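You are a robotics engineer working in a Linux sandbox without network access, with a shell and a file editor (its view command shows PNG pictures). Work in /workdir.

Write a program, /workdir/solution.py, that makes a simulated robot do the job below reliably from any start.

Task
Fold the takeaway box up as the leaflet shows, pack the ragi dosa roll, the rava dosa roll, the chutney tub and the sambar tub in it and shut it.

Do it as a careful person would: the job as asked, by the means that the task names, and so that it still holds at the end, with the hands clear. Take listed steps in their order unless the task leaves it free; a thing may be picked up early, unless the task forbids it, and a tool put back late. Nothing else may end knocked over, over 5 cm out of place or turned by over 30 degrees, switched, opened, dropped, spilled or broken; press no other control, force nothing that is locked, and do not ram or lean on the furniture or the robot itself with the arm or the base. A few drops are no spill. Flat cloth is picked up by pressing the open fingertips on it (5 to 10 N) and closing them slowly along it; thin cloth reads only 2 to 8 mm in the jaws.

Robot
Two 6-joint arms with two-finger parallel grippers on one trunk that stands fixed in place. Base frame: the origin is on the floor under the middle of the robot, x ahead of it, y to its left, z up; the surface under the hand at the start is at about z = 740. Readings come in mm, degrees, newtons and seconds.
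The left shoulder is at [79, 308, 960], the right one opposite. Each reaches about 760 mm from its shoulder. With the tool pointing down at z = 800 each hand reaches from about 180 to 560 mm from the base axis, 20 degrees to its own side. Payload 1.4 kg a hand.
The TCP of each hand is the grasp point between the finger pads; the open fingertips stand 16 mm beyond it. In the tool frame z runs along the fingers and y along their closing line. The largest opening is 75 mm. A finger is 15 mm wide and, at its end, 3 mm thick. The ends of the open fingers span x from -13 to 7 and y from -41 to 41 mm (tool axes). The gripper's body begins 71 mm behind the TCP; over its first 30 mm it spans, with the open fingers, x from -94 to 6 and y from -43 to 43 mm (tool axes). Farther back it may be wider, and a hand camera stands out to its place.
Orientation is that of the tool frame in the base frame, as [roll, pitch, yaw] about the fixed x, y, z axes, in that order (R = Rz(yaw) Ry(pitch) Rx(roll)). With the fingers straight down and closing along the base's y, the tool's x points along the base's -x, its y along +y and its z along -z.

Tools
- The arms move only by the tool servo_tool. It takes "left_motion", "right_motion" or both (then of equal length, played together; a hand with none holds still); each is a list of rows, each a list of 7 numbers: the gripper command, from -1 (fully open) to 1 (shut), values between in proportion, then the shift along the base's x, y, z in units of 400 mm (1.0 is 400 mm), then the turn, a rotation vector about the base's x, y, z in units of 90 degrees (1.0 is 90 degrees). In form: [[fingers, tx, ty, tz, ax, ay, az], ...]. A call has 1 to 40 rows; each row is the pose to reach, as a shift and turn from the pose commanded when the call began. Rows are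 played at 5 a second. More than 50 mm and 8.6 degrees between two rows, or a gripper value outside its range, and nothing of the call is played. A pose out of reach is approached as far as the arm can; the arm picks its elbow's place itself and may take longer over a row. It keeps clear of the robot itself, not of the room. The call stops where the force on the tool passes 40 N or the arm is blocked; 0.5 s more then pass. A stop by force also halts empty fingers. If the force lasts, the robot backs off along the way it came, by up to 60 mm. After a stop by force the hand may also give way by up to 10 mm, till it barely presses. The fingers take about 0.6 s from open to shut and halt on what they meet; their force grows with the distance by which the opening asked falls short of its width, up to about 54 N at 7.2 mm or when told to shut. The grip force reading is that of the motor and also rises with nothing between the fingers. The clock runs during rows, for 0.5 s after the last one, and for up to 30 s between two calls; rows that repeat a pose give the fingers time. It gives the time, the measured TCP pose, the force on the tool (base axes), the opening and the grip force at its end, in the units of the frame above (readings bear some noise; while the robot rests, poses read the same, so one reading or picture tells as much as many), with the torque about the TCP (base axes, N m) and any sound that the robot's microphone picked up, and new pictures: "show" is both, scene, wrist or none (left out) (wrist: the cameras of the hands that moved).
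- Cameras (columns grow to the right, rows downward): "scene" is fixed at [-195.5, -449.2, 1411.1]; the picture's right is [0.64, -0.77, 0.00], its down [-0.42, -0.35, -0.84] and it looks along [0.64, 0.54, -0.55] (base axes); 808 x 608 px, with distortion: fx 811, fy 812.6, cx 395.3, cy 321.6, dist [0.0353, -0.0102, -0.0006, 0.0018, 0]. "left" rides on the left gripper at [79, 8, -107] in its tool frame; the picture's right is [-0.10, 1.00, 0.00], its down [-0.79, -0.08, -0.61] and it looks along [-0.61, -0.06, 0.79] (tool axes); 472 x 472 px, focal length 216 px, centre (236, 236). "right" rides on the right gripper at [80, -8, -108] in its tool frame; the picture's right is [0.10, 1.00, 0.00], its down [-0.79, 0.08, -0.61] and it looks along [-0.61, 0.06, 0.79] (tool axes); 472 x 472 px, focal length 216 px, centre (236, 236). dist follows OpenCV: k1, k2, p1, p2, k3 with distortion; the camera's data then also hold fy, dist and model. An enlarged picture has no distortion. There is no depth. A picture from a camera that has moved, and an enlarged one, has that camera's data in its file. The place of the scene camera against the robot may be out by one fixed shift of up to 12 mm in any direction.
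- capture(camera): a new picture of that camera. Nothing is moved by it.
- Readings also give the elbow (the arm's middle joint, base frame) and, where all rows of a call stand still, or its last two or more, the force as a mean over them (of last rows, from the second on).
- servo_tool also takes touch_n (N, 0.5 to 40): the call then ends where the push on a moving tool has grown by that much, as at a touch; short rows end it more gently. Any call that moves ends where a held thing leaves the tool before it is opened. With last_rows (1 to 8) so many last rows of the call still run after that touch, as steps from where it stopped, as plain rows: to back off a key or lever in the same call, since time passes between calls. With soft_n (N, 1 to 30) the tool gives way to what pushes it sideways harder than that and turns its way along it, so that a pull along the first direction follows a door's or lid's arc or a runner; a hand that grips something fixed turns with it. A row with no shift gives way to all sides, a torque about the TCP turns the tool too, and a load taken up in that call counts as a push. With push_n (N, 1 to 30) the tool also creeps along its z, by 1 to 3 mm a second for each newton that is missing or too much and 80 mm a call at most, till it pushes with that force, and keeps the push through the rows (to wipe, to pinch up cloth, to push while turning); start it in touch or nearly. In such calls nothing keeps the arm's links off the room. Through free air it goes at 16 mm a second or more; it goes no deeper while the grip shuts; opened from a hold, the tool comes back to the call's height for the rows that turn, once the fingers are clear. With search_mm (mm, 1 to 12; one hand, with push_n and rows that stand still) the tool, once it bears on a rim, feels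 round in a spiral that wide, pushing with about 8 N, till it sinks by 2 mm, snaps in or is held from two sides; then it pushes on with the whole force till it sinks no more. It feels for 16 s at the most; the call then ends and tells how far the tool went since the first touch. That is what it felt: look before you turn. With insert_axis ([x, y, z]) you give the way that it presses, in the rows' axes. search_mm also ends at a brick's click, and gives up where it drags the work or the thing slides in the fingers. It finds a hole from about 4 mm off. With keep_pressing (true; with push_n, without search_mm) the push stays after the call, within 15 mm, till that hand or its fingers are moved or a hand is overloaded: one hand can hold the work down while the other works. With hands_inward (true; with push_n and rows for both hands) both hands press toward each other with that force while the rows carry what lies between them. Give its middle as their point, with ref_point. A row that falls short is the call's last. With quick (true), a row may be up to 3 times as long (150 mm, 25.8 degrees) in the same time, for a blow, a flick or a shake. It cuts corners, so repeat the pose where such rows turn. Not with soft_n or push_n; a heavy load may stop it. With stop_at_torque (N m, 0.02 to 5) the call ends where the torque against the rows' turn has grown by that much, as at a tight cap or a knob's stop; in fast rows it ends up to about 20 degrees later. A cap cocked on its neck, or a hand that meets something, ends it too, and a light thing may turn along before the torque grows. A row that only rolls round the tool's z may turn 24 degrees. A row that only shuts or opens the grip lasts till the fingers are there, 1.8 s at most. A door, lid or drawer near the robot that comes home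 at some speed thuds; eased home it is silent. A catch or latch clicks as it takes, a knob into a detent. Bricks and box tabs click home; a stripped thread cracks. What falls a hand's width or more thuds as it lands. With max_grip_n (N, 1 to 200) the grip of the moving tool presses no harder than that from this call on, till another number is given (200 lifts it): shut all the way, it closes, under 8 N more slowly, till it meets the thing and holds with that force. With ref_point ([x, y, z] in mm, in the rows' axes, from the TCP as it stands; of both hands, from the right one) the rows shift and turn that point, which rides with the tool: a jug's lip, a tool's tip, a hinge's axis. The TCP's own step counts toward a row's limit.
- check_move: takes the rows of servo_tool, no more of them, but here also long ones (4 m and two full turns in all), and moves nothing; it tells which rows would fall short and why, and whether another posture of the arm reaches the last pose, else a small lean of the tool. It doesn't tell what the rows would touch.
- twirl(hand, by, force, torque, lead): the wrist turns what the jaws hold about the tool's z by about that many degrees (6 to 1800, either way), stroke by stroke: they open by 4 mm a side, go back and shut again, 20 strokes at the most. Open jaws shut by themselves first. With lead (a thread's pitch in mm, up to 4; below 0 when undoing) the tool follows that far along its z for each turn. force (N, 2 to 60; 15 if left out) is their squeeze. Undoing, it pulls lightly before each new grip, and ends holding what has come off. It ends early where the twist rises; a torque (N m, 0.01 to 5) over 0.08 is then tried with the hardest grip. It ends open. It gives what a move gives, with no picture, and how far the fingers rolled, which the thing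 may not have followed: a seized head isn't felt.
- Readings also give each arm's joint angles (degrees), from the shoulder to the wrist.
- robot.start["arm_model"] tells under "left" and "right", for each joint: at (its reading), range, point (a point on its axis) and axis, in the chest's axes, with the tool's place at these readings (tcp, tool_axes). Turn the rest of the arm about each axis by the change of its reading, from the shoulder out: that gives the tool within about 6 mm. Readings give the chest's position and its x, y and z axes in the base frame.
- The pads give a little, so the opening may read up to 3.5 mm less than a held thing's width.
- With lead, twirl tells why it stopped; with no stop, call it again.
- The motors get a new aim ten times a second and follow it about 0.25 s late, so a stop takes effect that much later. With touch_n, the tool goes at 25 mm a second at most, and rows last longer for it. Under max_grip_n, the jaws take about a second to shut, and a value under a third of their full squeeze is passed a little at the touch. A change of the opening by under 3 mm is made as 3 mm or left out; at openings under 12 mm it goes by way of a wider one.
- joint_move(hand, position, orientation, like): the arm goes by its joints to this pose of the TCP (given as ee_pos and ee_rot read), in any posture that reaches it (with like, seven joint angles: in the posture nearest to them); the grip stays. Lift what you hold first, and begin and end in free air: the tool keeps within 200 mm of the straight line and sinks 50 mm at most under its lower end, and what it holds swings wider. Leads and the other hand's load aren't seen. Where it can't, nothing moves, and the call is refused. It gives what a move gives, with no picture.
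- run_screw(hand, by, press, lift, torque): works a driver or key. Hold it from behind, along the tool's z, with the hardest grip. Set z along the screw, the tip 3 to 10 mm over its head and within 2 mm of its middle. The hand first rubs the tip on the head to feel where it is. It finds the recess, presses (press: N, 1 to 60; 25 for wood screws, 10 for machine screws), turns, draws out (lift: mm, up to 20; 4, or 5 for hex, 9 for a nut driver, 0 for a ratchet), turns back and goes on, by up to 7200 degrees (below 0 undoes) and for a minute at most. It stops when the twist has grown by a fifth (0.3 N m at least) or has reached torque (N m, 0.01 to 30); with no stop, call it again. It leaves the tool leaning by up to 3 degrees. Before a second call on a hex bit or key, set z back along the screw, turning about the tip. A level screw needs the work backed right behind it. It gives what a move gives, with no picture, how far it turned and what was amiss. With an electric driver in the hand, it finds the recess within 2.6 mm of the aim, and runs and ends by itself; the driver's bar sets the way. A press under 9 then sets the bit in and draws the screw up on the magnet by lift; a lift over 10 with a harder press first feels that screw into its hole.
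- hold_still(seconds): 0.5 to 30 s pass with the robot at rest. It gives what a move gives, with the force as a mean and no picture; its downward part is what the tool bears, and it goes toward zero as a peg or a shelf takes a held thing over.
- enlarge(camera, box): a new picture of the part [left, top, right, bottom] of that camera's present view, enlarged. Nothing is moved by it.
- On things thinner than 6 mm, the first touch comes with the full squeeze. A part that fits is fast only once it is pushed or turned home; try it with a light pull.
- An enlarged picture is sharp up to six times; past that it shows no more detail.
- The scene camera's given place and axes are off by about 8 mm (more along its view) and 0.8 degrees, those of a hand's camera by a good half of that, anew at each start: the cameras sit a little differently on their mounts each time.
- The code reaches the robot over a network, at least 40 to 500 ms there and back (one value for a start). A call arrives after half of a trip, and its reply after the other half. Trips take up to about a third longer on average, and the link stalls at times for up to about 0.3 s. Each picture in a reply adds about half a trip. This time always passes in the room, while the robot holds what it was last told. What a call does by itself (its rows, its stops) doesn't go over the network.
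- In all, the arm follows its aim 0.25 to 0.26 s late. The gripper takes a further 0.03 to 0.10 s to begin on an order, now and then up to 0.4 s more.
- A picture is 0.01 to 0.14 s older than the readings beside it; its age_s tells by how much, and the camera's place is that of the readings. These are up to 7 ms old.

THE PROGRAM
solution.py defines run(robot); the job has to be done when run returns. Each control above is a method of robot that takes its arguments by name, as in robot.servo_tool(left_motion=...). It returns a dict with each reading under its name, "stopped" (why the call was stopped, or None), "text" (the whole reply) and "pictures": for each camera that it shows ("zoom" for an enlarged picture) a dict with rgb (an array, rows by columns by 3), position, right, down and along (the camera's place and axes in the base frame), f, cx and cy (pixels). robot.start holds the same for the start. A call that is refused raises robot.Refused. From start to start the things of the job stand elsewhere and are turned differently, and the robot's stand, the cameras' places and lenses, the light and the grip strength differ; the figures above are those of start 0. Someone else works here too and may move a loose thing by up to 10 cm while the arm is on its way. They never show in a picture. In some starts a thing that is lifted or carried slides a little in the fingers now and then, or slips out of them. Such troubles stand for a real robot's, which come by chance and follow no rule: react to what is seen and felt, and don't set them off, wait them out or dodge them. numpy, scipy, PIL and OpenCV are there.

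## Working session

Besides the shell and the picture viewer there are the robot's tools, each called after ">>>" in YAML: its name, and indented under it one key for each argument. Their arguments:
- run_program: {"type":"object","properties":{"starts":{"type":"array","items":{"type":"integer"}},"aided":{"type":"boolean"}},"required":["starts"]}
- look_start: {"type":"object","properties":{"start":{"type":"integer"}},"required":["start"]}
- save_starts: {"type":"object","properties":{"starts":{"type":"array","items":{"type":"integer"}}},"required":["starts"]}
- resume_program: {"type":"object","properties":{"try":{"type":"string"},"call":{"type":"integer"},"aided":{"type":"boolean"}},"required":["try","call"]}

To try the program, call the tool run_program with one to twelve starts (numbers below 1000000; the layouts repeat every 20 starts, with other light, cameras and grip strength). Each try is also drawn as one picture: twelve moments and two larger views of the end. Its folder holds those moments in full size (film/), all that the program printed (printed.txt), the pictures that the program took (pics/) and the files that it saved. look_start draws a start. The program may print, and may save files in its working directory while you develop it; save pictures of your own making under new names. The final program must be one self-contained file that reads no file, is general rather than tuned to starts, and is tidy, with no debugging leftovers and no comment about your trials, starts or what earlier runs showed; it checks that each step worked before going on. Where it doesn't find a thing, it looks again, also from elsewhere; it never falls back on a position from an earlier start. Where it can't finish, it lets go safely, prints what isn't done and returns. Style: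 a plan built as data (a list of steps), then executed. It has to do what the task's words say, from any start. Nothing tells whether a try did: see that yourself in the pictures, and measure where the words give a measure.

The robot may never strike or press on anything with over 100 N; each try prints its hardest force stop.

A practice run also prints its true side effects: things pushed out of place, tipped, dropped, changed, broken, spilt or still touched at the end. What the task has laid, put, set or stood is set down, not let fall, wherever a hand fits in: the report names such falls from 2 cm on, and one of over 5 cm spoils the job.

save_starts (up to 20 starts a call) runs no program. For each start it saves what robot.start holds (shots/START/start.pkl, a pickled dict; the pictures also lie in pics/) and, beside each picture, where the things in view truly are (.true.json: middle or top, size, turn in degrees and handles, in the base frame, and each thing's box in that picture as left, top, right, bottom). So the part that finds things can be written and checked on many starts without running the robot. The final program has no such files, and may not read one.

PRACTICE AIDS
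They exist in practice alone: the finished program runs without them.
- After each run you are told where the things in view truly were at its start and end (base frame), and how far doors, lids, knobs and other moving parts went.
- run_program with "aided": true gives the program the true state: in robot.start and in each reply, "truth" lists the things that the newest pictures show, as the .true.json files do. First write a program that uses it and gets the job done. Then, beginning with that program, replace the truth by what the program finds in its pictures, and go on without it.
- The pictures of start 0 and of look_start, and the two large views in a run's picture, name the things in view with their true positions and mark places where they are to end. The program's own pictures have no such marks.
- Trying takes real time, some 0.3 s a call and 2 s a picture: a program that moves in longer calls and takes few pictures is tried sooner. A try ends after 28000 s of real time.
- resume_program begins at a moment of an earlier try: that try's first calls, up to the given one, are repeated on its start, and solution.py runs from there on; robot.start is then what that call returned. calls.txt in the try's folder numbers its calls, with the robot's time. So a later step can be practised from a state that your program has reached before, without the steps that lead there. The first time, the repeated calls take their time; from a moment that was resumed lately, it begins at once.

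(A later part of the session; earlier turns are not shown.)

```bash
cd /workdir; sed -n 1,430p s/f_ops.py
```

```text
# ----------------------------------------------------------- moving the box

def glide(box, goal, lags=(1, 1, 1)):
    """Poses (x, y, yaw) from where the box stands to a goal; what has a greater lag changes later on the way."""
    change = np.array([*(goal[:2] - box.origin[:2]), wrap(goal[2] - box.yaw)])
    count = int(max(norm(change[:2]) / 18, abs(change[2]) / 5) * max(lags) ** 0.5) + 2
    return box.place + np.linspace(0, 1, count)[:, None] ** lags * change


def way_round(cell, box, goal, least, straight):
    """The lags of a glide that leaves the box so much room, or None."""
    for lags in [(1, 1, 1)] + [(4, 1, 4), (1, 1, 4), (4, 1, 1), (4, 4, 1), (1, 4, 1), (1, 4, 4)] * (not straight):
        if cell.free(box, glide(box, goal, lags)).min() >= least:
            return lags
    return None


class Carry:
    """Slide the box over the table by one of its standing walls."""

    def __init__(self, cell, box, goal, lags):
        self.cell, self.goal, self.lags = cell, goal, lags
        walls = [(f"{side} side", v) for side in SIDES.values() for v in (0, -35, 35) if box.angles[f"{side} side"] > 65]
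        if box.angles["inner wall"] > 80:
            walls += [("front wall", u) for u in (0, -35, 35)]
        motion = [box.change_to(box.moved(*pose))[::-1] for pose in glide(box, goal, lags)]
        self.grip = WallGrip(cell, box, HANDS, walls, motion)
        self.margin = self.grip.margin

    def run(self):
        cell, grip = self.cell, self.grip
        grip.take()
        changes = [cell.box.change_to(cell.box.moved(*pose)) for pose in glide(cell.box, self.goal, self.lags)]
        cell.arms.go(grip.hand, *((spin @ grip.tip + shift + UP, spin @ grip.R) for shift, spin in changes), rest=1)
        cell.box = cell.box.moved(*self.goal)
        grip.let_go()


class Drag:
    """Slide the flat blank over the table under the fingertips; it cannot be turned this way."""
    WEIGHT = 12.0

    def __init__(self, cell, box, goal):
        self.cell, self.goal, self.shift = cell, goal, np.array([*(goal[:2] - box.origin[:2]), 0])
        self.tip = box.at(0, 60, CARD)
        R, lean = fan((0, 15, 28))
        options = []
        for hand in HANDS:
            margin = np.minimum.reduce([body(hand, self.tip + offset + UP * z, R, 0)[1]
                                        for offset in (0, self.shift) for z in (-10, 90)])
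            score = np.minimum(margin, 40) - 0.5 * lean
            options.append((score.max(), margin[np.argmax(score)], hand, R[np.argmax(score)]))
        _, self.margin, self.hand, self.R = max(options, key=lambda option: option[0])

    def run(self):
        cell, arms, hand = self.cell, self.cell.arms, self.hand
        cell.travel(hand, self.tip + UP * 90, self.R, 0)
        cell.confirm(hand)
        arms.go(hand, (self.tip + UP * 8,), step=20)
        arms.go(hand, pushing(hand, self.tip - UP * 2, self.R, -5 * UP), step=5, rest=1)
        start = arms.pose(hand)[0]
        force = self.WEIGHT * (0.45 * unit(self.shift) - UP)
        shares = np.linspace(0, 1, int(norm(self.shift) / 14) + 2)
        arms.go(hand, pushing(hand, start, self.R, -self.WEIGHT * UP),
                *(pushing(hand, start + self.shift * k, self.R, force) for k in shares), step=15, rest=1)
        end = arms.pose(hand)[0]
        cell.box = cell.box.moved(*(cell.box.origin + end - start)[:2], cell.box.yaw)
        arms.go(hand, (end, self.R), (end + UP * 10,), (end + UP * 90,), step=16)


def arrange(cell, plan, wanted):
    """Plan a piece of work, after bringing the box as near to a wanted (x, y, yaw) as suits it."""
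    for attempt in range(4):
        box, poses, cost = cell.box, cell.box.place[None], [0]
        flat = max(box.angles["left side"], box.angles["right side"]) < 65
        least = min(15, cell.free(box, poses)[0] - 2)
        if wanted is not None:
            x, y, yaw = (wanted[0], -wanted[1], 180 - wanted[2]) if cell.mirrored else wanted
            yaws = [box.yaw] if flat else yaw + np.arange(-50, 51, 10)
            others = np.array(list(itertools.product(x + np.arange(-80, 121, 20), y + np.arange(-240, 241, 20), yaws)))
            poses = np.vstack([poses, others[cell.free(box, others) > max(least, 8)]])
            cost = np.hypot(norm((poses[:, :2] - [x, y]) * [1.5, 1]), 3 * wrap(poses[:, 2] - yaw))
            cost[0] -= 60 + 100 * attempt
        best = (0, None, None, None)
        for rank, index in enumerate(np.argsort(cost)[:500]):
            if rank > 160 and best[0] > 5:
                break
            work, part = plan(box.moved(*poses[index]))
            margin, shift = work.margin + (4 if index == 0 else 0), None
            if index and margin > best[0]:
                lags = way_round(cell, box, poses[index], min(least, 6), flat)
                if lags is None:
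                    continue
                shift = Drag(cell, box, poses[index]) if flat else Carry(cell, box, poses[index], lags)
                margin = min(margin, shift.margin + 6)
            if margin > best[0]:
                best = (margin, work, part, shift)
            if margin >= GOOD:
                break
        margin, work, part, shift = best
        note("arrange", part, box.place, float(margin), shift and shift.goal, quiet=True)
        if work is None and any(BARRED.values()):
            BARRED.update({hand: [] for hand in HANDS})
            continue
        if work is None:
            break
        if shift:
            shift.run()
            cell.park()
        if not (shift and flat):
            return work, part
        cell.survey()
    raise Trouble("there is no place for the box where the hands can do this")


# ----------------------------------------------------------------- folding

class SideFold:
    """Pry a side wall off the table by its edge and press it right over, so that it springs back upright."""
    KEY_ROWS = [(-62, 90, 8, OPEN, 0, 0), (-62, 0, 8, OPEN, 0, 0), (-52, 0, 8, OPEN, 13, 0), (-30, 35, 8, OPEN, 9, 0),
                (0, 45, 8, 40, 6, 0), (46, 15, 8, 25, 4, -20)]

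    def __init__(self, cell, box, name):
        self.cell, self.name, self.margin = cell, name, -100.0
        s = self.s = signs(name)[0]
        self.ears = [f"{SIDES[s]} {end} ear" for end in ENDS.values()]
        self.loose = [{name: range(0, 111, 4)}] + [{ear: range(-80, 31, 5)} for ear in self.ears]
        tree, options = cell.tree(), []
        for hand, v, camera in itertools.product(HANDS, (0, -25, 25, -50, 50), (1, -1)):
            lane = Lane(cell, hand, box.at(s * SIDE_U, v), -s * box.U, camera)
            work, margin = lane.judge(self.KEY_ROWS, tree)
            on_table = lane.point(-75, 0)[0] - cell.table_edge
            options.append((min(margin, on_table + 10), v, lane, work))
        for margin, v, lane, work in sorted(options, key=lambda option: -min(option[0], 40))[:6]:
            if margin <= max(self.margin, 0):
                continue
            holder = OTHER[lane.hand]
            toward = np.sign((SHOULDER[holder] - box.origin) @ box.V)
            spots = [(s * u, v + toward * dv) for u, dv in ((0, 30), (0, 42), (-12, 42), (0, 54)) if abs(v + toward * dv) < 85]
            hold = Hold(cell, box, holder, spots, work, 20, push=lane.inward * 8)
            if min(margin, hold.margin) > self.margin:
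                self.margin, self.lane, self.hold, self.v = min(margin, hold.margin), lane, hold, v
            if self.margin > 28:
                break

    def press_edge(self, angle, push):
        """Bring the pad against the wall's edge; tells where that edge is."""
        lane = self.lane
        height, down = max(WALL * sin(angle) - 9, 0), -3 * (angle < 10)
        lane.stroke([(-WALL * cos(angle) - 12, height + z, 8, OPEN, 0, down) for z in (3, 0)], step=14, rest=1)
        lane.put(-WALL * cos(angle), height, 8, OPEN, (3, down))
        for share in (0.55, 1):
            x = lane.where()[0]
            deeper = 1.2 * (angle < 10 and x > -WALL - 7)  # the pad is to bite at the very bottom of the edge
            lane.put(x, height - deeper, 8, OPEN, (push * share, down), step=14)
            if lane.where()[0] > 16 - WALL * cos(angle):
                self.back_off()
                raise Trouble("the finger rode over the wall's edge")
        return lane.where()[0]

    def back_off(self):
        x, z = self.lane.where()
        self.lane.stroke([(x, z + 3, 8, OPEN, 0, 0), (-67, max(z + 3, 20), 8, OPEN, 0, 0)], step=20)

    def pry(self):
        """A brisk lift by friction, after which the edge stays clear of the table."""
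        push = (13, 16, 11)[self.cell.retries % 3]
        x = self.press_edge(0, push)
        rows = [(x + WALL * (1 - cos(a)), WALL * sin(a), 8, OPEN, push, lift) for a, lift in ((5, 3), (13, 3), (22, 2), (30, 1))]
        self.lane.stroke(rows + rows[-1:] + [(x, 27, 8, OPEN, 0, 0), (-66, 22, 8, OPEN, 0, 0)], step=22)

    def lift(self, start):
        """Carry the edge up by friction till the wall is steep enough to be pushed."""
        lane = self.lane
        x = self.press_edge(start, 12)
        for before, angle in itertools.pairwise([start] + [a for a in (25, 42) if a > start]):
            lane.put(lane.where()[0] + WALL * (cos(before) - cos(angle)), WALL * sin(angle) - 8, 8, OPEN, (12, 0))
            if lane.where()[0] > x + WALL * (cos(start) - cos(angle)) + 28:
                self.back_off()
                raise Trouble("the finger slipped off the wall's edge")

    def run(self):
        cell, lane = self.cell, self.lane
        self.hold.down()
        cell.travel(lane.hand, *lane.pose(-62, 90, 8, OPEN), OPEN)
        cell.confirm(lane.hand)
        lane.crease, lane.inward, lane.hold = cell.box.at(self.s * SIDE_U, self.v), -self.s * cell.box.U, self.hold
        lane.feel_table(-64, 8, OPEN)
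        angle = cell.box.angles[self.name]
        if angle < 7:
            self.pry()
            angle = 9
        if angle < 42:
            self.lift(angle)
        for a in (55, 75, 95, 112, 126):
            lane.track(-44 * cos(a) - 1.5, 44 * sin(a), 8, OPEN if a < 80 else 40, (0, -4), (9, 2))
        for x, z in ((36, 33), (43, 26), (46, 19), (46, 14), (46, 14)):
            lane.track(x, z, 8, 25, (2, -20), (4, 0))
        for a in (150, 125, 105, 88):
            lane.put(-45 * cos(a) - 3, 45 * sin(a) + 2, 8, 25)
        lane.put(-12, 46, 8, 45)
        lane.put(-12, 90, 8, 45, step=25)
        cell.box = cell.box.folded({self.name: 90, **dict.fromkeys(self.ears, -40)})
        self.hold.off()


class GripFold:
    """Grip a panel, turn it far over its crease, bring it back to square and let go."""

    def __init__(self, cell, box, name, goal, grips, schedules, spots, weight):
        """grips: (point, tool axes) on the flat panel; schedules: first and last angles of the other creases."""
        self.cell, self.name, self.margin = cell, name, -100.0
        self.loose = [{other: box.angles[other] + np.arange(-24, 25, 4) for other in schedules[0]}]
        start, clutter, options = box.angles[name], cell.tree(), []
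        for schedule, ahead in itertools.product(schedules, (0, 14)):
            angles = np.r_[np.arange(start + ahead, goal - 4, 8), goal]
            states = [{other: first + (last - first) * k for other, (first, last) in schedule.items()} | {name: angle}
                      for angle, k in zip(angles, np.linspace(0, 1, len(angles)))]
            frames = self.frames(box, states)
            for hand, grip in itertools.product(HANDS, grips):
                tips, R = self.poses(frames, grip)
                balls, margin = body(hand, tips, R, CARD)
                before, ready = body(hand, tips[0] - np.outer((0, 50), R[0, :, 2]), R[[0, 0]], 48)
                margin = np.minimum.accumulate(np.minimum(margin + 8, 2 * clearance(balls, clutter)))
                count = np.sum(margin > GOOD) - 1
                if ready.min() > 4 and count > 2 and angles[count - 1] > min(start + 60, goal - 13):
                    least = min(margin[count], ready.min() + 10)
                    score = angles[count - 1] + min(least, 30) - 0.3 * ahead
                    options.append((score, least, hand, grip, states[:count], np.concatenate([balls[:count + 1:2], before])))
        for _, margin, hand, grip, states, work in sorted(options, key=lambda option: -option[0])[:5]:
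            hold = Hold(cell, box, OTHER[hand], spots, work, weight, [box.folded(states[1]), box.folded(states[-1])])
            if min(margin, hold.margin) > self.margin:
                self.margin, self.hand, self.grip, self.states, self.hold = min(margin, hold.margin), hand, grip, states, hold
            if self.margin >= GOOD:
                break

    def frames(self, box, states):
        """The panel as it stands now, turned as in the first state; then the panel in each state."""
        frames = [box.folded(state).frame(self.name) for state in states]
        return [(*box.frame(self.name), frames[0][1])] + [(shift, axes, axes) for shift, axes in frames]

    @staticmethod
    def poses(frames, grip):
        shifts, axes, facing = map(np.array, zip(*frames))
        return shifts + axes[..., :2] @ grip[0], facing @ grip[1]

    def way(self, states):
        return list(zip(*self.poses(self.frames(self.cell.box, states), self.grip)))

    def run(self):
        cell, arms, hand, name = self.cell, self.cell.arms, self.hand, self.name
        settled = max(0.62 * (self.states[-1][name] - 12), self.states[0][name])
        self.loose.append({name: np.arange(-60 if name.endswith("ear") else -24, min(settled + 23, 121), 4)})
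        self.hold.down()
        tip, R = self.way(self.states)[0]
        cell.travel(hand, tip - 50 * R[:, 2], R, 48)
        cell.confirm(hand, *self.states[0])
        over, first, *way = self.way(self.states)
        arms.go(hand, over, (None, None, 16), first, step=18, rest=1)
        arms.go(hand, (None, None, 0), rest=3)
        if not 0.8 < arms.width(hand) < 7:
            raise Trouble(f"the {name} is not in the jaws")
        note(name, hand, self.states[0], self.states[-1], self.margin, true_angles(), quiet=True)
        arms.go(hand, *way, step=15, rest=8)
        note("  top", arms.width(hand), true_angles(), quiet=True)
        back = [state for state in self.states[::-1] if state[name] > settled + 3]
        back.append({**(back or self.states)[-1], name: settled})
        way = self.way(back)[1:]
        arms.go(hand, *way, step=15)
        arms.go(hand, (None, None, 30), rest=3)
        tip, R = way[-1]
        arms.go(hand, (tip - 55 * R[:, 2],), step=20)
        cell.box = cell.box.folded({name: settled})
        self.hold.off()


def ear_fold(cell, box, name):
    s, t = signs(name)
    down = np.array([-s, 0.0, 0])
    grips = [(np.array([s * (SIDE_U + 32), t * (EAR_V + 40 + 4 * camera)]), aim(down, np.array([0, t * camera, 0.0])))
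             for camera in (1, -1)]
    spots = [(s * u, t * v) for u, v in ((0, -20), (-25, -20), (0, -50), (-30, -50), (-40, 30))]
    return GripFold(cell, box, name, 163, grips, [{f"{SIDES[s]} side": (90, 90)}], spots, 12)


def wing_fold(cell, box, name):
    s = signs(name)[0]
    out, down = np.array([s, 0.0, 0]), np.array([0, -1.0, 0])
    grips = [(np.array([s * (WING_U + 33), 296.0]), aim(mix(down, -out, slant), camera * out))
             for camera, slant in ((1, 20), (1, 30), (-1, 5))]
    a, b = box.angles["back wall"], box.angles["lid"]
    schedules = [{"back wall": (a + first, a + last), "lid": (b + first / 2, b + last / 2)}
                 for first, last in ((0, 0), (0, 20), (14, 20), (14, 36))]
    spots = [(-s * u, v) for u, v in ((40, -30), (55, -50), (20, -55), (55, 0))]
    return GripFold(cell, box, name, 150, grips, schedules, spots, 16)


def flap_fold(cell, box, name):
    down, across = np.array([0, -1.0, 0]), np.array([1.0, 0, 0])
    grips = [(np.array([camera * u, FLAP_V + 22]), aim(mix(down, across, -0.6 * camera * u), camera * across))
             for camera in (1, -1) for u in (0, 25, 40)]  # off the middle, the fingers' broad side faces away from the wing
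    a, b = box.angles["back wall"], box.angles["lid"]
    schedules = [{"back wall": (a + first, a + 7 - last), "lid": (b + first / 2, b - 7 - last / 2)}
                 for first in (0, 20) for last in (4, 10)]
    spots = [(u, v) for u in (-55, 55) for v in (-50, 0, 50)]
    return GripFold(cell, box, name, 124, grips, schedules, spots, 18)


class FrontFold:
    """Raise the front wall, roll the inner wall over the ears and press its tabs home."""
    KEY_ROWS = [(-135, 60, 50, 0, 0, 0), (-135, 8, 50, 0, 0, 0), (-60, 24, 50, 0, 6, 0), (-3, 48, 35, 0, 6, 0),
                (-30, 45, 35, 52, 4, -6), (0, 22, 0, 30, 8, -8), (0, 11, 0, 30, 8, -15), (3, 54, 0, 0, 0, -22)]
    RAISING = [(-84, 23, 50), (-72, 21, 50), (-60, 16, 50), (-50, 15, 50), (-42, 17, 50), (-36, 28, 47), (-28, 36, 43),
               (-19, 41, 38), (-11, 45, 35), (-7, 48, 35)]
    ROLLING = [(-8, 64, 35, 0), (0, 82, 35, 20), (10, 83, 35, 52), (20, 78, 35, 52), (28, 68, 33, 52), (32, 57, 30, 52),
               (32, 46, 26, 50), (28, 36, 21, 43)]
    loose = [FRONT_CREASES]

    def __init__(self, cell, box, name):
        self.cell, self.margin = cell, -100.0
        tree = cell.tree()
        tipped = turn(box.U, -2.5)
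        raised = [(np.eye(3), 0 * UP), (tipped, box.origin - tipped @ box.origin + UP * 38)]
        for hand, u, camera in itertools.product(HANDS, (0, -20, 20), (1, -1)):
            lane = Lane(cell, hand, box.at(u, -END_V), box.V, camera)
            work, margin = lane.judge(self.KEY_ROWS, tree)
            margin = min(margin, 30 - abs(u) / 4)
            if margin <= max(self.margin, 0):
                continue
            hold = Hold(cell, box, OTHER[hand], [(u, v) for v in (20, 35, 50, 65)], work, 18, push=box.V * 6)
            walls = [(f"{side} side", v) for side in SIDES.values() for v in (-30, 10)]
            grip = WallGrip(cell, box, [OTHER[hand]], walls, raised, work[:3])
            if min(margin, hold.margin, grip.margin) > self.margin:
                self.margin, self.lane, self.u = min(margin, hold.margin, grip.margin), lane, u
                self.hold, self.grip = hold, grip

    def get_under(self):
        """Slip the finger under the front, and tell how far; if that lies flat, the other hand lifts the box for it."""
        cell, lane, grip = self.cell, self.lane, self.grip
        front = np.vstack([cell.box.on(name, PANEL_POINTS[name]) for name in FRONT_CREASES]) - lane.crease
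        end = front[np.argmin(front @ lane.inward)]
        entry, flat = min(end @ lane.inward, -104) + 14 + 4 * cell.retries, end[2] < 18
        lane.feel_table(-135, 50, 0)
        level = (0, lane.drag)  # on a level path nothing holds the hand up
        lane.put(-135, 9, 50, 0, level)
        if flat:
            grip.take()
            tipped = turn(cell.box.U, -2.5) @ grip.R
            cell.arms.go(grip.hand, (grip.tip + UP * 38, tipped), step=10, rest=1)
            lane.stroke([(entry, z, 50, 0, *level) for z in (10, 7)], step=15)
            cell.arms.go(grip.hand, (grip.tip + UP * 9, tipped), step=8)
            grip.let_go()
        before = cell.box
        self.hold.down(sure=SURE / 2 if flat else SURE)  # the box may be propped up on the finger
        shift, spin = before.change_to(cell.box)
        lane.crease, lane.inward = spin @ lane.crease + shift, spin @ lane.inward
        if not flat:
            lane.put(entry, 9, 50, 0, level, step=15)
        return entry

    def raise_wall(self, entry):
        lane = self.lane
        lane.hold = self.hold
        for x, z, lean in [(entry + 5, 17, 50)] + [row for row in self.RAISING if row[0] > entry + 9]:
            lane.track(x, z, lean, 0, (2, -2), (9, 6))
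            if lane.felt()[0] > (12.5 if x < -55 else 19):  # farther in, the tip has to slip past a crease
                lane.put(*lane.where(), lean, 0)
                raise Trouble("the finger jams against the front")
        lane.hold = None

    def run(self):
        cell, lane = self.cell, self.lane
        cell.travel(lane.hand, *lane.pose(-135, 60, 50, 0), 0)
        cell.confirm(lane.hand)
        lane.crease, lane.inward = cell.box.at(self.u, -END_V), cell.box.V
        self.raise_wall(self.get_under())
        for x, z, lean, width in self.ROLLING:
            lane.track(x, z, lean, width, (0, -9), (4, 1), finger=1)
        for z, lean, width in ((22, 14, 36), (22, 4, 31), (17, 0, 30), (13, 0, 30), (13, 0, 30)):
            lane.track(-3, z, lean, width, (5, -22), (7, -4), rest=1)
        for width in (22, 14, 0, 0):
            lane.put(-2, max(lane.where()[1], 13), 0, width, (4, -3), rest=2)
        if cell.arms.width(lane.hand) > 12:
            raise Trouble("the inner wall does not go down")
        x, z = lane.where() + [cell.arms.width(lane.hand) / 2, 0]
        for sunk, squeeze in enumerate((28, 20, 14, 10)):
            if cell.arms.clicks < 2:
                lane.put(x, z - sunk, 0, 0, (0, -19), rest=2, max_grip_n=squeeze)
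        lane.put(x, z, 0, 0)
        lane.put(x - 11, 13, 0, 22, rest=2, max_grip_n=200)
        lane.put(x - 11, 75, 0, 22, step=20)
        lane.put(x, 75, 0, 0, rest=2)
        lane.put(x, 55, 0, 0)
        for push in (5, 12, 18):
            lane.put(x, max(lane.where()[1], 48), 0, 0, (0, -push), rest=2)
        lane.put(x, 62, 0, 0)
        lane.put(x, 100, 0, 0, step=25)
        note("clicks", cell.arms.clicks, quiet=True)
        if cell.arms.clicks >= 2:
            self.loose = ()
        cell.box = cell.box.folded(dict.fromkeys([*FRONT_CREASES, "left front ear", "right front ear"], 90))
        self.hold.off()


class BackFold:
    """Tilt the tray, set a finger under the lid near its hinge and lower the tray; then push the lid on over."""
    TILT, REACH = 40, 112
    APPROACH = [(-335, 90, 50), (-265, 100, 60), (-190, 115, 68)]
    RAISING = [(40, 36, 72), (32, 42, 70), (22, 48, 68), (11, 54, 66), (0, 60, 62), (0, 72, 58), (0, 84, 55), (0, 95, 52)]
    CLOSING = [(25, 120, 50), (37, 120, 45), (48, 116, 40), (58, 110, 35), (68, 104, 30), (78, 98, 30)]
    loose = [BACK_CREASES]

    def __init__(self, cell, box, name):
        self.cell, self.margin = cell, -100.0
        tree = cell.tree()
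        rows = [*self.APPROACH, *(self.raising(*state) for state in self.RAISING), *map(self.closing, self.CLOSING)]
        motion = [self.tilted(box, angle) for angle in (0, self.TILT / 2, self.TILT)]
        for hand, u, camera in itertools.product(HANDS, (0, -25, 25), (1, -1)):
            lane = Lane(cell, hand, box.at(u, END_V), -box.V, camera)
            work, margin = lane.judge([(*row, 0, 3, 0) for row in rows], tree)
            margin = min(margin, 30 - abs(u) / 4)
            if margin <= max(self.margin, 0):
                continue
            grip = WallGrip(cell, box, [OTHER[hand]], [("front wall", u)], motion, work[:len(rows) - 3])
            if min(margin, grip.margin) > self.margin:
                self.margin, self.lane, self.grip, self.u = min(margin, grip.margin), lane, grip, u

    @staticmethod
    def tilted(box, angle):
```

```bash
cd /workdir; sed -n 430,840p s/f_ops.py
```

```text
    def tilted(box, angle):
        spin, pivot = turn(box.U, angle), box.at(0, -END_V)
        return spin, pivot - spin @ pivot

    def raising(self, tilt, rise, lean):
        return (2 * END_V * (1 - cos(tilt)) - self.REACH * cos(rise) - 4, 2 * END_V * sin(tilt) + self.REACH * sin(rise), lean)

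    @staticmethod
    def closing(state):
        angle, along, lean = state
        return along * sin(angle) - 2, 56 + along * cos(angle), lean

    def run(self):
        cell, arms, lane, grip = self.cell, self.cell.arms, self.lane, self.grip
        grip.take()
        box = cell.box
        lane.crease, lane.inward = box.at(self.u, END_V), -box.V
        cell.travel(lane.hand, *lane.pose(*self.APPROACH[0], 0), 0)

        def holder(tilt, push=0 * UP, at=None):
            spin, shift = self.tilted(box, tilt)
            return pushing(grip.hand, spin @ grip.tip + shift, spin @ grip.R, push, at)

        def push(x, z, lean, tilt, rise, newtons):
            force = newtons * mix(UP, lane.inward, rise)
            arms.move({lane.hand: [pushing(lane.hand, *lane.pose(x, z, lean, 0), force)],
                       grip.hand: [holder(tilt, -force, lane.point(x, z))]}, step=20)
            trace(lane, -1)

        arms.go(grip.hand, *(holder(tilt) for tilt in np.linspace(0, self.TILT, 9)), step=20)
        lane.stroke([(*row, 0, 0, 0) for row in self.APPROACH[1:]], step=30)
        for i, (tilt, rise, lean) in enumerate(self.RAISING):
            push(*self.raising(tilt, rise, lean), tilt, rise, min(2 * i, 4))
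        for state in self.CLOSING[:2]:
            push(*self.closing(state), 0, 90 + state[0], 3)
        arms.go(grip.hand, (grip.tip, grip.R))
        arms.go(grip.hand, (None, None, 28), rest=2)
        away = grip.tip + UP * 46
        arms.go(grip.hand, (away - box.V * 3,), (away - box.V * 70,), step=15)
        for state in self.CLOSING[2:]:
            lane.put(*self.closing(state), 0, (1, -3), step=15)
        lane.stroke([(*self.closing(state), 0, 0, -3) for state in self.CLOSING[-2:1:-1]], step=25)
        arms.go(grip.hand, (away - box.V * 26, None, OPEN), (grip.tip - box.V * 26,), step=15)
        arms.go(grip.hand, (grip.tip - box.V * 6, None, 0), step=8, rest=3)
        lane.stroke([(x, z, 50, 0, 0, 0) for x, z in ((60, 150), (20, 170), (-30, 175), (-90, 175), (-130, 190))], step=30)
        grip.let_go()
        cell.box = box.folded({"back wall": 43, "lid": 35})


# ----------------------------------------------------------------- packing

PLACES = {"ragi dosa roll": (55, 4), "rava dosa roll": (10, 4), "chutney tub": (-46, 40), "sambar tub": (-46, -33)}


def misplacement(cell, name):
    """How far a thing is from its place in the box, where it leaves room for the rest, the wings and the flap."""
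    if name not in cell.packed:
        return 1000.0
    du, dv, yaw = np.subtract(cell.packed[name], (*PLACES[name], 0))
    return max(abs(du) + 70 * abs(sin(yaw)) * ("roll" in name), 0.7 * abs(dv))


def pack(cell, box, name):
    """A tub that no one grip takes from where it stands into the box is brought nearer first."""
    work = Pack(cell, box, name)
    if work.margin < 5 and "tub" in name and name in cell.things:
        stops = cell.things[name].foot + 130 * heading(np.arange(0, 360, 20))
        crowded = (cell.tree(box).query(stops)[0] < 80) | (stops[:, 0] < cell.table_edge + 60)
        distance = np.minimum(*(norm(stops - shoulder) for shoulder in SHOULDER.values())) + 1000 * crowded
        if distance.min() < 1000:
            fetch = Pack(cell, box, name, stops[np.argmin(distance)])
            fetch.margin = min(fetch.margin, 5)
            return max(work, fetch, key=lambda option: option.margin)
    return work


class Pack:
    """Take a roll or a tub and set it down at its place in the box, or at a stop on the way; a roll is to lie along v."""
    loose = ()

    def __init__(self, cell, box, name, stop=None):
        self.cell, self.name, self.stop, self.margin, best = cell, name, stop, -100.0, -1e9
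        contents = cell.contents(box)
        thing = self.thing = contents.pop(name, None) or cell.things[name]
        self.roll = "roll" in name
        # The jaws never shut on a roll so far as to dent it.
        self.opening, self.closed, self.squeeze = (44 if name in cell.packed else 50, 27.2, 4.5) if self.roll else (72, 0, 9)
        across = thing.yaw + (np.array([0, 180]) if self.roll else np.arange(0, 360, 20))
        placed = box.yaw + (np.array([0, 180]) if self.roll else np.arange(0, 360, 30))
        leans, cants = (0, 12, -12, 24, -24, 31, -31, 36, -36, 41, -41, 46, -46), (0, 12, -12) if self.roll else (0,)
        across, placed, lean, cant = np.array(list(itertools.product(across, placed, leans, cants))).T

        def axes(closing):
            along = heading(closing + 90)
            return aim(mix(mix(-UP, heading(closing), cant), along, lean), along)

        R0, R1 = axes(across), axes(placed)
        height = np.maximum(overhang(R0) + 3 + 25 * np.abs(sin(cant)), 7)
        offset = times(height, UP) + times(8 * np.tan(np.radians(np.abs(lean))), R0[..., 2] * [1, 1, 0])
        pick = thing.foot + offset
        put = self.goal(box) + np.einsum("nij,nkj,nk->ni", R1, R0, offset)
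        tree = cKDTree(np.vstack([cell.clutter(name, "platter"), box.points(without=("base",))]
                                 + [other.points for other in contents.values()]))
        line_of_sight = np.linspace(self.stand_off(pick, R0) + R0 @ CAMERA, pick, 12)[:8]
        in_view = 3 * tree.query(line_of_sight, distance_upper_bound=30)[0].min(axis=0) - 20
        for hand in HANDS:
            margin = np.minimum(1.5 * inverse(hand, pick, R0)[1] - 12, in_view)
            for tips, R, width in ((pick, R0, self.opening), (self.stand_off(pick, R0), R0, self.opening),
                                   (pick + UP * 40, R0, self.opening),
                                   *((put + UP * lift, R1, thing.size[0] + 6) for lift in (0, 35, 70))):
                balls, room = body(hand, tips, R, width)
                floor = (balls[:, :, 2] - RADII)[:, BEHIND > 25].min(axis=1) - cell.level
                margin = np.minimum.reduce([margin, room + 12, 4 * room, 3 * clearance(balls, tree) + 12, 3 * floor])
            score = np.minimum(margin, 24) - 0.15 * np.abs(lean) - 0.4 * np.abs(cant)
            i = np.argmax(score)
            if score[i] > best:
                best, self.margin, self.hand = score[i], margin[i], hand
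                self.pick, self.put_axes = (pick[i], R0[i]), R1[i]

    def goal(self, box):
        return box.at(*PLACES[self.name], CARD + 1) if self.stop is None else self.stop + UP

    @staticmethod
    def stand_off(tip, R):
        return tip + 30 * (UP - R[..., 2])

    def sight(self, tolerance):
        """Correct the thing's place and the grip by the hand's camera; along a low line of sight that tells little."""
        cell, before, (tip, R), view = self.cell, self.thing, self.pick, self.cell.look(self.hand)
        cell.forget(self.name, before.foot)
        if not cell.spot(self.name, [view], 0.4):
            raise Trouble(f"the {self.name} is not where it was")
        seen = cell.loads()[self.name]
        cell.forget(self.name, seen.foot)
        ray, shift = unit(seen.foot + UP * seen.size[2] - view.eye), seen.foot - before.foot
        ahead = unit(ray * [1, 1, 0])
        shift -= ahead * np.clip(shift @ ahead, -40, 40) * ramp(-ray[2], sin(58), sin(27))
        askew = self.roll * wrap(2 * (seen.yaw - before.yaw)) / 2
        if norm(shift) > tolerance or abs(askew) > 12:
            raise Trouble(f"the {self.name} is not where it was")
        foot, spin = before.foot + shift, turn(UP, askew)
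        tip, R = foot + spin @ (tip - before.foot), spin @ R
        nearer = unit(R[:, 0] * [1, 1, 0]) * np.sign(R[:2, 0] @ (SHOULDER[self.hand] - tip)[:2])
        tips = [tip + nearer * k for k in range(0, 25 if self.roll else 10, 3) if inverse(self.hand, tip + nearer * k, R)[1] > 5]
        if not tips:
            raise Trouble(f"the {self.name} is out of reach")
        self.thing, self.pick = Thing(self.name, *foot[:2], seen.yaw, foot[2]), (tips[0], R)
        return self.pick

    def take(self):
        arms, hand = self.cell.arms, self.hand
        self.cell.travel(hand, self.stand_off(*self.pick), self.pick[1], self.opening)
        for height in (32, 0):
            tip, R = self.sight(10 + height / 2)
            arms.go(hand, (tip + height * (UP - R[:, 2] / 4), R), step=12, rest=1)
        arms.go(hand, (None, None, self.thing.size[0] + 2), rest=2)
        arms.go(hand, (None, None, self.closed), rest=7, max_grip_n=self.squeeze)
        if self.roll and arms.grip(hand) < 1.5:
            self.closed -= 3.1
            arms.go(hand, (None, None, self.closed), rest=5)
        note("  held %.1f %.1f" % (arms.width(hand), arms.grip(hand)), quiet=True)
        self.load = (self.thing.points[::3] - tip) @ R
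        if not self.holding():
            raise Trouble(f"the {self.name} is not in the jaws")

    def holding(self):
        return self.cell.arms.grip(self.hand) > 1 and abs(self.cell.arms.width(self.hand) - self.thing.size[0] + 2) < 9

    def set_down(self, tip, R):
        arms, hand = self.cell.arms, self.hand
        with contextlib.suppress(Trouble):
            arms.go(hand, (tip + UP * 12, R), step=15, carrying=True)
            arms.go(hand, (tip,), step=5, rest=1, carrying=True)
        note("  at %.1f %.1f" % (arms.width(hand), arms.grip(hand)), arms.force(hand, tip), quiet=True)
        arms.go(hand, (None, None, max(arms.width(hand), self.thing.size[0] - 5) + 9), rest=4, max_grip_n=200)
        arms.go(hand, (tip + UP * 70,), step=15)

    def carry(self, tip, R):
        cell = self.cell
        cell.arms.travel(self.hand, tip + UP * 70, R, self.closed, cell.tree(cell.box), cell.level, self.load)
        if not self.holding():
            raise Trouble(f"the {self.name} slipped out of the jaws")

    def run(self):
        cell, arms, hand, box, R = self.cell, self.cell.arms, self.hand, self.cell.box, self.put_axes
        note("pack", self.name, hand, self.margin, self.pick[1][:, 2], self.pick[0] - self.thing.foot, quiet=True)
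        self.take()
        tip = self.goal(box) + R @ self.pick[1].T @ (self.pick[0] - self.thing.foot)
        try:
            arms.go(hand, (self.pick[0] + UP * 40,), step=12, carrying=True)
            self.carry(tip, R)
            if self.stop is None:
                cell.confirm(hand, held=tip + UP * 70 + self.load @ R.T)
        except Trouble:
            if self.holding():
                self.carry(*self.pick)
                self.set_down(*self.pick)
            else:
                cell.forget(self.name, arms.pose(hand)[0])
            raise
        cell.forget(self.name, box.origin if self.stop is None else self.stop)
        shift, spin = box.change_to(cell.box)
        self.set_down(spin @ tip + shift, spin @ R)


# ---------------------------------------------------------------- shutting

def lid_turn(box):
    return box.angles["back wall"] + box.angles["lid"]


class Clamp:
    """An open hand astride an edge of the lid: one finger on the lid, the other's pad against what hangs from it."""
    AXES = fan((20, 30, 40, 50, 60, 70), range(0, 360, 15), range(0, 360, 10))[0] * [[1], [-1], [-1]]

    def __init__(self, hand, point, away, way, depths, shares):
        """way: (box, tree, gap, above) all along the work; shares: how much the hand may turn along with the lid."""
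        self.hand, self.point, self.away = hand, np.array([*point, 0.0]), np.array([*away, 0.0])
        bearing = [state for state, _, gap, _ in way if gap < 0]
        self.middle, self.margin, best = (lid_turn(bearing[0]) + lid_turn(bearing[-1])) / 2, -100.0, (-1e9, None)
        for self.width, self.share in itertools.product((52, 63, 74), shares):
            self.R = self.AXES
            for state in bearing[0], bearing[-1]:
                R, span = self.axes(state)
                depth = (span + self.pad_end(R, -self.away) - self.pad_end(R, UP))[:, 2] - CARD / 2
                self.R = self.R[(depths[0] < depth) & (span[:, 2] < depths[1]) & (span @ self.away > 0.7 * self.width)
                                & (R[..., 2] @ self.away < -0.25) & (R[:, 2, 2] > 0.25)]
            margin, swept = np.full(len(self.R), 40.0), []
            for state, tree, gap, above in way if len(self.R) else ():
                balls, room = body(hand, *self.pose(state, gap, above), self.width)
                margin = np.minimum.reduce([margin, room + 4, 3 * clearance(balls, tree, True) + 18])
                swept.append(balls)
            aside = swept and swept[-2][:, -10:-3, 1].mean(axis=1) * np.sign(SHOULDER[hand][1])
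            for i in np.argsort(-np.minimum(margin, 24) - 0.03 * np.array(aside))[:1]:
                score = min(margin[i], 24) + 0.03 * aside[i]
                if score > best[0]:
                    best = score, (self.R[i], self.width, self.share, margin[i], np.array(swept)[:, i])
        if best[1]:
            self.R, self.width, self.share, self.margin, self.balls = best[1]

    @staticmethod
    def pad_end(R, way):
        """From the middle of a pad's edge to the end of it that lies foremost in a direction."""
        return times(10 * np.tanh(8 * R[..., 0] @ way) - 3, R[..., 0])

    def axes(self, state):
        """The tool's axes, and the line from the finger on the lid to the other, in the lid's frame."""
        R = turn([1, 0, 0], (self.share - 1) * (lid_turn(state) - self.middle)) @ self.R
        return R, times(self.width * np.sign(R[..., 1] @ self.away), R[..., 1])

    def pose(self, state, gap, above=0):
        """The pose with one finger so high over the lid and the other so far outside the crease."""
        (R, span), (shift, axes) = self.axes(state), state.frame("lid")
        tip = self.point + gap * self.away - self.pad_end(R, -self.away) - span / 2
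        tip[..., 2] = span[..., 2] / 2 - self.pad_end(R, UP)[..., 2] - CARD / 2 - above
        return shift + tip @ axes.T, axes @ R

    def row(self, state, gap, above=0, push=0):
        return (*pushing(self.hand, *self.pose(state, gap, above), state.frame("lid")[1] @ self.away * -push), self.width)

    def swung(self, swing, state, gap, above=0):
        """A row turned by a rotation vector about the finger on the lid."""
        (tip, R), axes = self.pose(state, gap, above), state.frame("lid")[1]
        spin, half = Rotation.from_rotvec(swing, degrees=True).as_matrix(), axes @ self.axes(state)[1] / 2
        return tip - half + spin @ half + self.pad_end(R, axes[:, 2]) - self.pad_end(spin @ R, axes[:, 2]), spin @ R, self.width

    def short(self, arms, state, gap):
        """How far the hand stays outside a pose, and how far back along its fingers."""
        tip, R = self.pose(state, gap)
        miss = arms.pose(self.hand)[0] - tip
        return miss @ state.frame("lid")[1] @ self.away, -miss @ R[:, 2]


class Lower:
    """Lower the lid with both hands holding the wings in, till the wings are between the sides."""
    SINKING = [(76, 43), (83, 46), (88, 51), (90, 58), (90, 66)]
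    UPRIGHT = 102.0  # the lid's turn at which the wings are still clear of the sides
    SLIDE = 14.0  # how far the lid draws the box along
    SWINGS = np.array(list(itertools.product(range(-40, 41, 10), repeat=3)))
    loose = LID_CREASES

    def __init__(self, cell, box, name):
        self.cell, self.clamps = cell, []
        rising, sinking = self.states(box)
        way = [(rising[-1], 34, 24), (rising[-1], 24, 0), (sinking[0], -7, 0), (sinking[2], -7, 0), (sinking[-1], -7, 0),
               (sinking[-1], 30, 30)]
        way = [(state, cell.tree(state), gap, above) for state, gap, above in way]
        for hand in HANDS:
            side = int(np.sign(box.U[1] * SHOULDER[hand][1])) or 1
            self.clamps.append(Clamp(hand, (side * WING_U, LID_V + 124), (side, 0), way, (23, 40), (0, 0.35)))
            self.margin = min(clamp.margin for clamp in self.clamps)
            if self.margin <= 0:
                return
        _, margin, self.swing, self.first = max((self.lifting(clamp, rising) for clamp in self.clamps), key=lambda way: way[0])
        self.margin = min(self.margin, margin, max(Shut(cell, sinking[-1], name).margin, 0) + 6,
                          *(arm_gap(self.clamps[0].balls[i], self.clamps[1].balls[i]) + 14 for i in (-4, -3, -2)))

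    def lifting(self, clamp, rising):
        """How a hand had best be turned at first to reach behind the lid, which leans away: score, margin, turn, clamp."""
        margin = np.full(len(self.SWINGS), 40.0)
        for share, state, gap, above in [(1, rising[0], 34, 24), *zip((1, 0.75, 0.5), rising, [24] * 3, [8] * 3)]:
            balls, room = body(clamp.hand, *clamp.swung(share * self.SWINGS, state, gap, above))
            margin = np.minimum.reduce([margin, room + 4, 3 * clearance(balls, self.cell.tree(state)) + 18])
        score = np.minimum(margin, 20) - 0.15 * norm(self.SWINGS)
        return score.max(), margin[np.argmax(score)], self.SWINGS[np.argmax(score)], clamp

    def states(self, box):
        """The box on the lid's way up to where the wings are squeezed in, and on its way down from there."""
        first = np.array([box.angles["back wall"], box.angles["lid"]])
        last = first + max(self.UPRIGHT - lid_turn(box), 0) * np.array([0.72, 0.28])
        rising = [box.folded({"back wall": a, "lid": b}) for a, b in np.linspace(first, last, 5)]
        inside = rising[-1].folded({f"{side} lid wing": 100 for side in SIDES.values()})
        return rising, [inside] + [inside.moved(*(box.origin - k * self.SLIDE * box.V)[:2], box.yaw).folded({"back wall": a, "lid": b})
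                                   for k, (a, b) in zip(np.linspace(0, 1, len(self.SINKING)), self.SINKING)]

    def run(self):
        cell, arms, first = self.cell, self.cell.arms, self.first
        second = next(clamp for clamp in self.clamps if clamp is not first)
        note("lower", self.margin, first.hand, self.swing, *[(c.hand, c.width, c.share, c.R.round(2).T.tolist()) for c in self.clamps], quiet=True)
        cell.travel(first.hand, *first.swung(self.swing, cell.box, 34, 24))
        cell.confirm(first.hand, "back wall", "lid")
        rising = self.states(cell.box)[0]
        arms.go(first.hand, first.swung(self.swing, cell.box, 34, 20), first.swung(self.swing, cell.box, 24, 10),
                *(first.swung(self.swing * (1 - i / 4), state, 24) for i, state in enumerate(rising)), step=15)
        cell.box = rising[-1]
        cell.travel(second.hand, *second.row(cell.box, 34, 24))
        cell.confirm(second.hand, "back wall", "lid")
        sinking = self.states(cell.box)[1]
        arms.go(second.hand, second.row(cell.box, 24, 8), step=15)
        arms.move({c.hand: [c.row(sinking[0], 20)] for c in self.clamps}, step=7)
        arms.move({c.hand: [c.row(sinking[0], -7, 0, 7)] for c in self.clamps}, rest=1)  # briskly, or the pads creep off
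        for state in sinking:
            arms.move({c.hand: [c.row(state, -7, 0, 7)] for c in self.clamps}, step=10, rest=1)
            note("down", true_angles(), TRUTH.get("takeaway box", {}).get("centre"), state.place, *[np.array(c.short(arms, state, -7)) for c in self.clamps], quiet=True)
            if sum(c.short(arms, state, -7)[1] for c in self.clamps) > 11.5:
                break
        arms.move({c.hand: [c.row(state, 8), c.row(state, 22, 12), c.row(state, 30, 30)] for c in self.clamps}, step=10)
        cell.box = state.folded({"back wall": 87, "lid": 60, "left lid wing": 89, "right lid wing": 89})


class Shut:
    """One hand stands behind the box while the other tucks the flap in and presses the lid home."""
    loose = LID_CREASES

    def __init__(self, cell, box, name):
        self.cell, self.margin = cell, -100.0
        way = [(self.sprung(box), 30, 30), (self.state(box, 69, box.angles["lid flap"]), 28, 0), (self.state(box, 69), -12, 0),
               (self.state(box, 81), -12, 0), (self.state(box, 81), 10, 40)]
        way = [(state, cell.tree(state), gap, above) for state, gap, above in way]
        for u, hand in itertools.product((0, -30, 30), HANDS):
            clamp = Clamp(hand, (u, FLAP_V), (0, 1), way, (20, 28), (1,))
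            if clamp.margin > max(self.margin, 0):
                hold = Hold(cell, box, OTHER[hand], [(u, END_V + CARD)], clamp.balls, 12, facing=-box.V)
                if min(clamp.margin, hold.margin) > self.margin:
                    self.margin, self.clamp, self.hold = min(clamp.margin, hold.margin), clamp, hold
            if self.margin >= GOOD:
                break

    @staticmethod
    def state(box, lid, flap=110):
        return box.folded({"back wall": 90, "lid": lid, "lid flap": flap})

    @staticmethod
    def sprung(box):
        """The lid is held down by friction alone, and may spring up this far at a touch."""
        return box.folded({"lid": min(box.angles["lid"], 44)})

    def tuck(self):
        """Bend the flap in and lower it behind the front wall; where it lands on the wall, bend it farther."""
        arms, clamp, box = self.cell.arms, self.clamp, self.cell.box
        start, high = self.state(box, max(lid_turn(box) - 89, 69)), self.state(box, 69)
        arms.go(clamp.hand, clamp.row(box, 28, 12), clamp.row(start, 28), step=10, rest=1)
        for gap, push in ((-11, 7), (-15, 10), (-19, 13)):
            arms.go(clamp.hand, clamp.row(start, gap / 2, 0, push / 2), clamp.row(high, gap, 0, push), step=6, rest=2)
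            for start in [self.state(box, lid) for lid in (73, 77, 79, 81)]:
                note("in", true_angles(), TRUTH.get("takeaway box", {}).get("centre"), np.array(clamp.short(arms, start, gap)), quiet=True)
                arms.go(clamp.hand, clamp.row(start, gap, 0, push), step=6, rest=1)
                if clamp.short(arms, start, gap)[1] > 5:
                    break
            else:
                note("in", true_angles(), TRUTH.get("takeaway box", {}).get("centre"), np.array(clamp.short(arms, start, gap)), quiet=True)
                return arms.go(clamp.hand, clamp.row(start, 0), clamp.row(start, 10, 6), clamp.row(start, 10, 30), step=8)
        raise Trouble("the flap does not go in")

    def run(self):
        cell, arms, clamp, hand = self.cell, self.cell.arms, self.clamp, self.clamp.hand
        note("shut", self.margin, hand, clamp.point, clamp.width, clamp.R.round(2).T.tolist(), self.hold.R[:, 2].round(2).tolist(), quiet=True)
        self.hold.down()
        sprung = self.sprung(cell.box)
        arms.travel(hand, *clamp.row(sprung, 30, 30), cKDTree(np.vstack([cell.tree(cell.box).data, sprung.points()])), cell.level)
        cell.confirm(hand, "lid", "back wall", "lid flap")
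        if lid_turn(cell.box) < 126:
            raise Trouble("the lid has sprung open")
        arms.go(hand, *(clamp.row(cell.box.folded({"lid": lid}), 30, 30)
                        for lid in np.linspace(sprung.angles["lid"], cell.box.angles["lid"], 4)), step=15)
        cell.confirm(hand, "lid", "back wall", "lid flap", sure=0)
        if lid_turn(cell.box) < 171 or cell.box.angles["lid flap"] < 67:
            self.tuck()
        R = clamp.pose(self.state(cell.box, 81), 0)[1]
        cell.box = self.state(cell.box, 90, 90)
        spot = cell.box.on("lid", (clamp.point[0], FLAP_V - 35)) + UP * (CARD / 2 + overhang(R))
        arms.go(hand, (spot + UP * 45, R, 0), rest=3)
        note("off", true_angles(), TRUTH.get("takeaway box", {}).get("centre"), quiet=True)
        arms.go(hand, (spot + UP * 8,), pushing(hand, spot, R, -5 * UP), step=6, rest=2)
        note("home", true_angles(), TRUTH.get("takeaway box", {}).get("centre"), arms.pose(hand)[0] - spot, quiet=True)
        arms.go(hand, (spot + UP * 5, R), (spot + UP * 60,), step=12)
        self.hold.off()
        note("free", true_angles(), TRUTH.get("takeaway box", {}).get("centre"), quiet=True)
```

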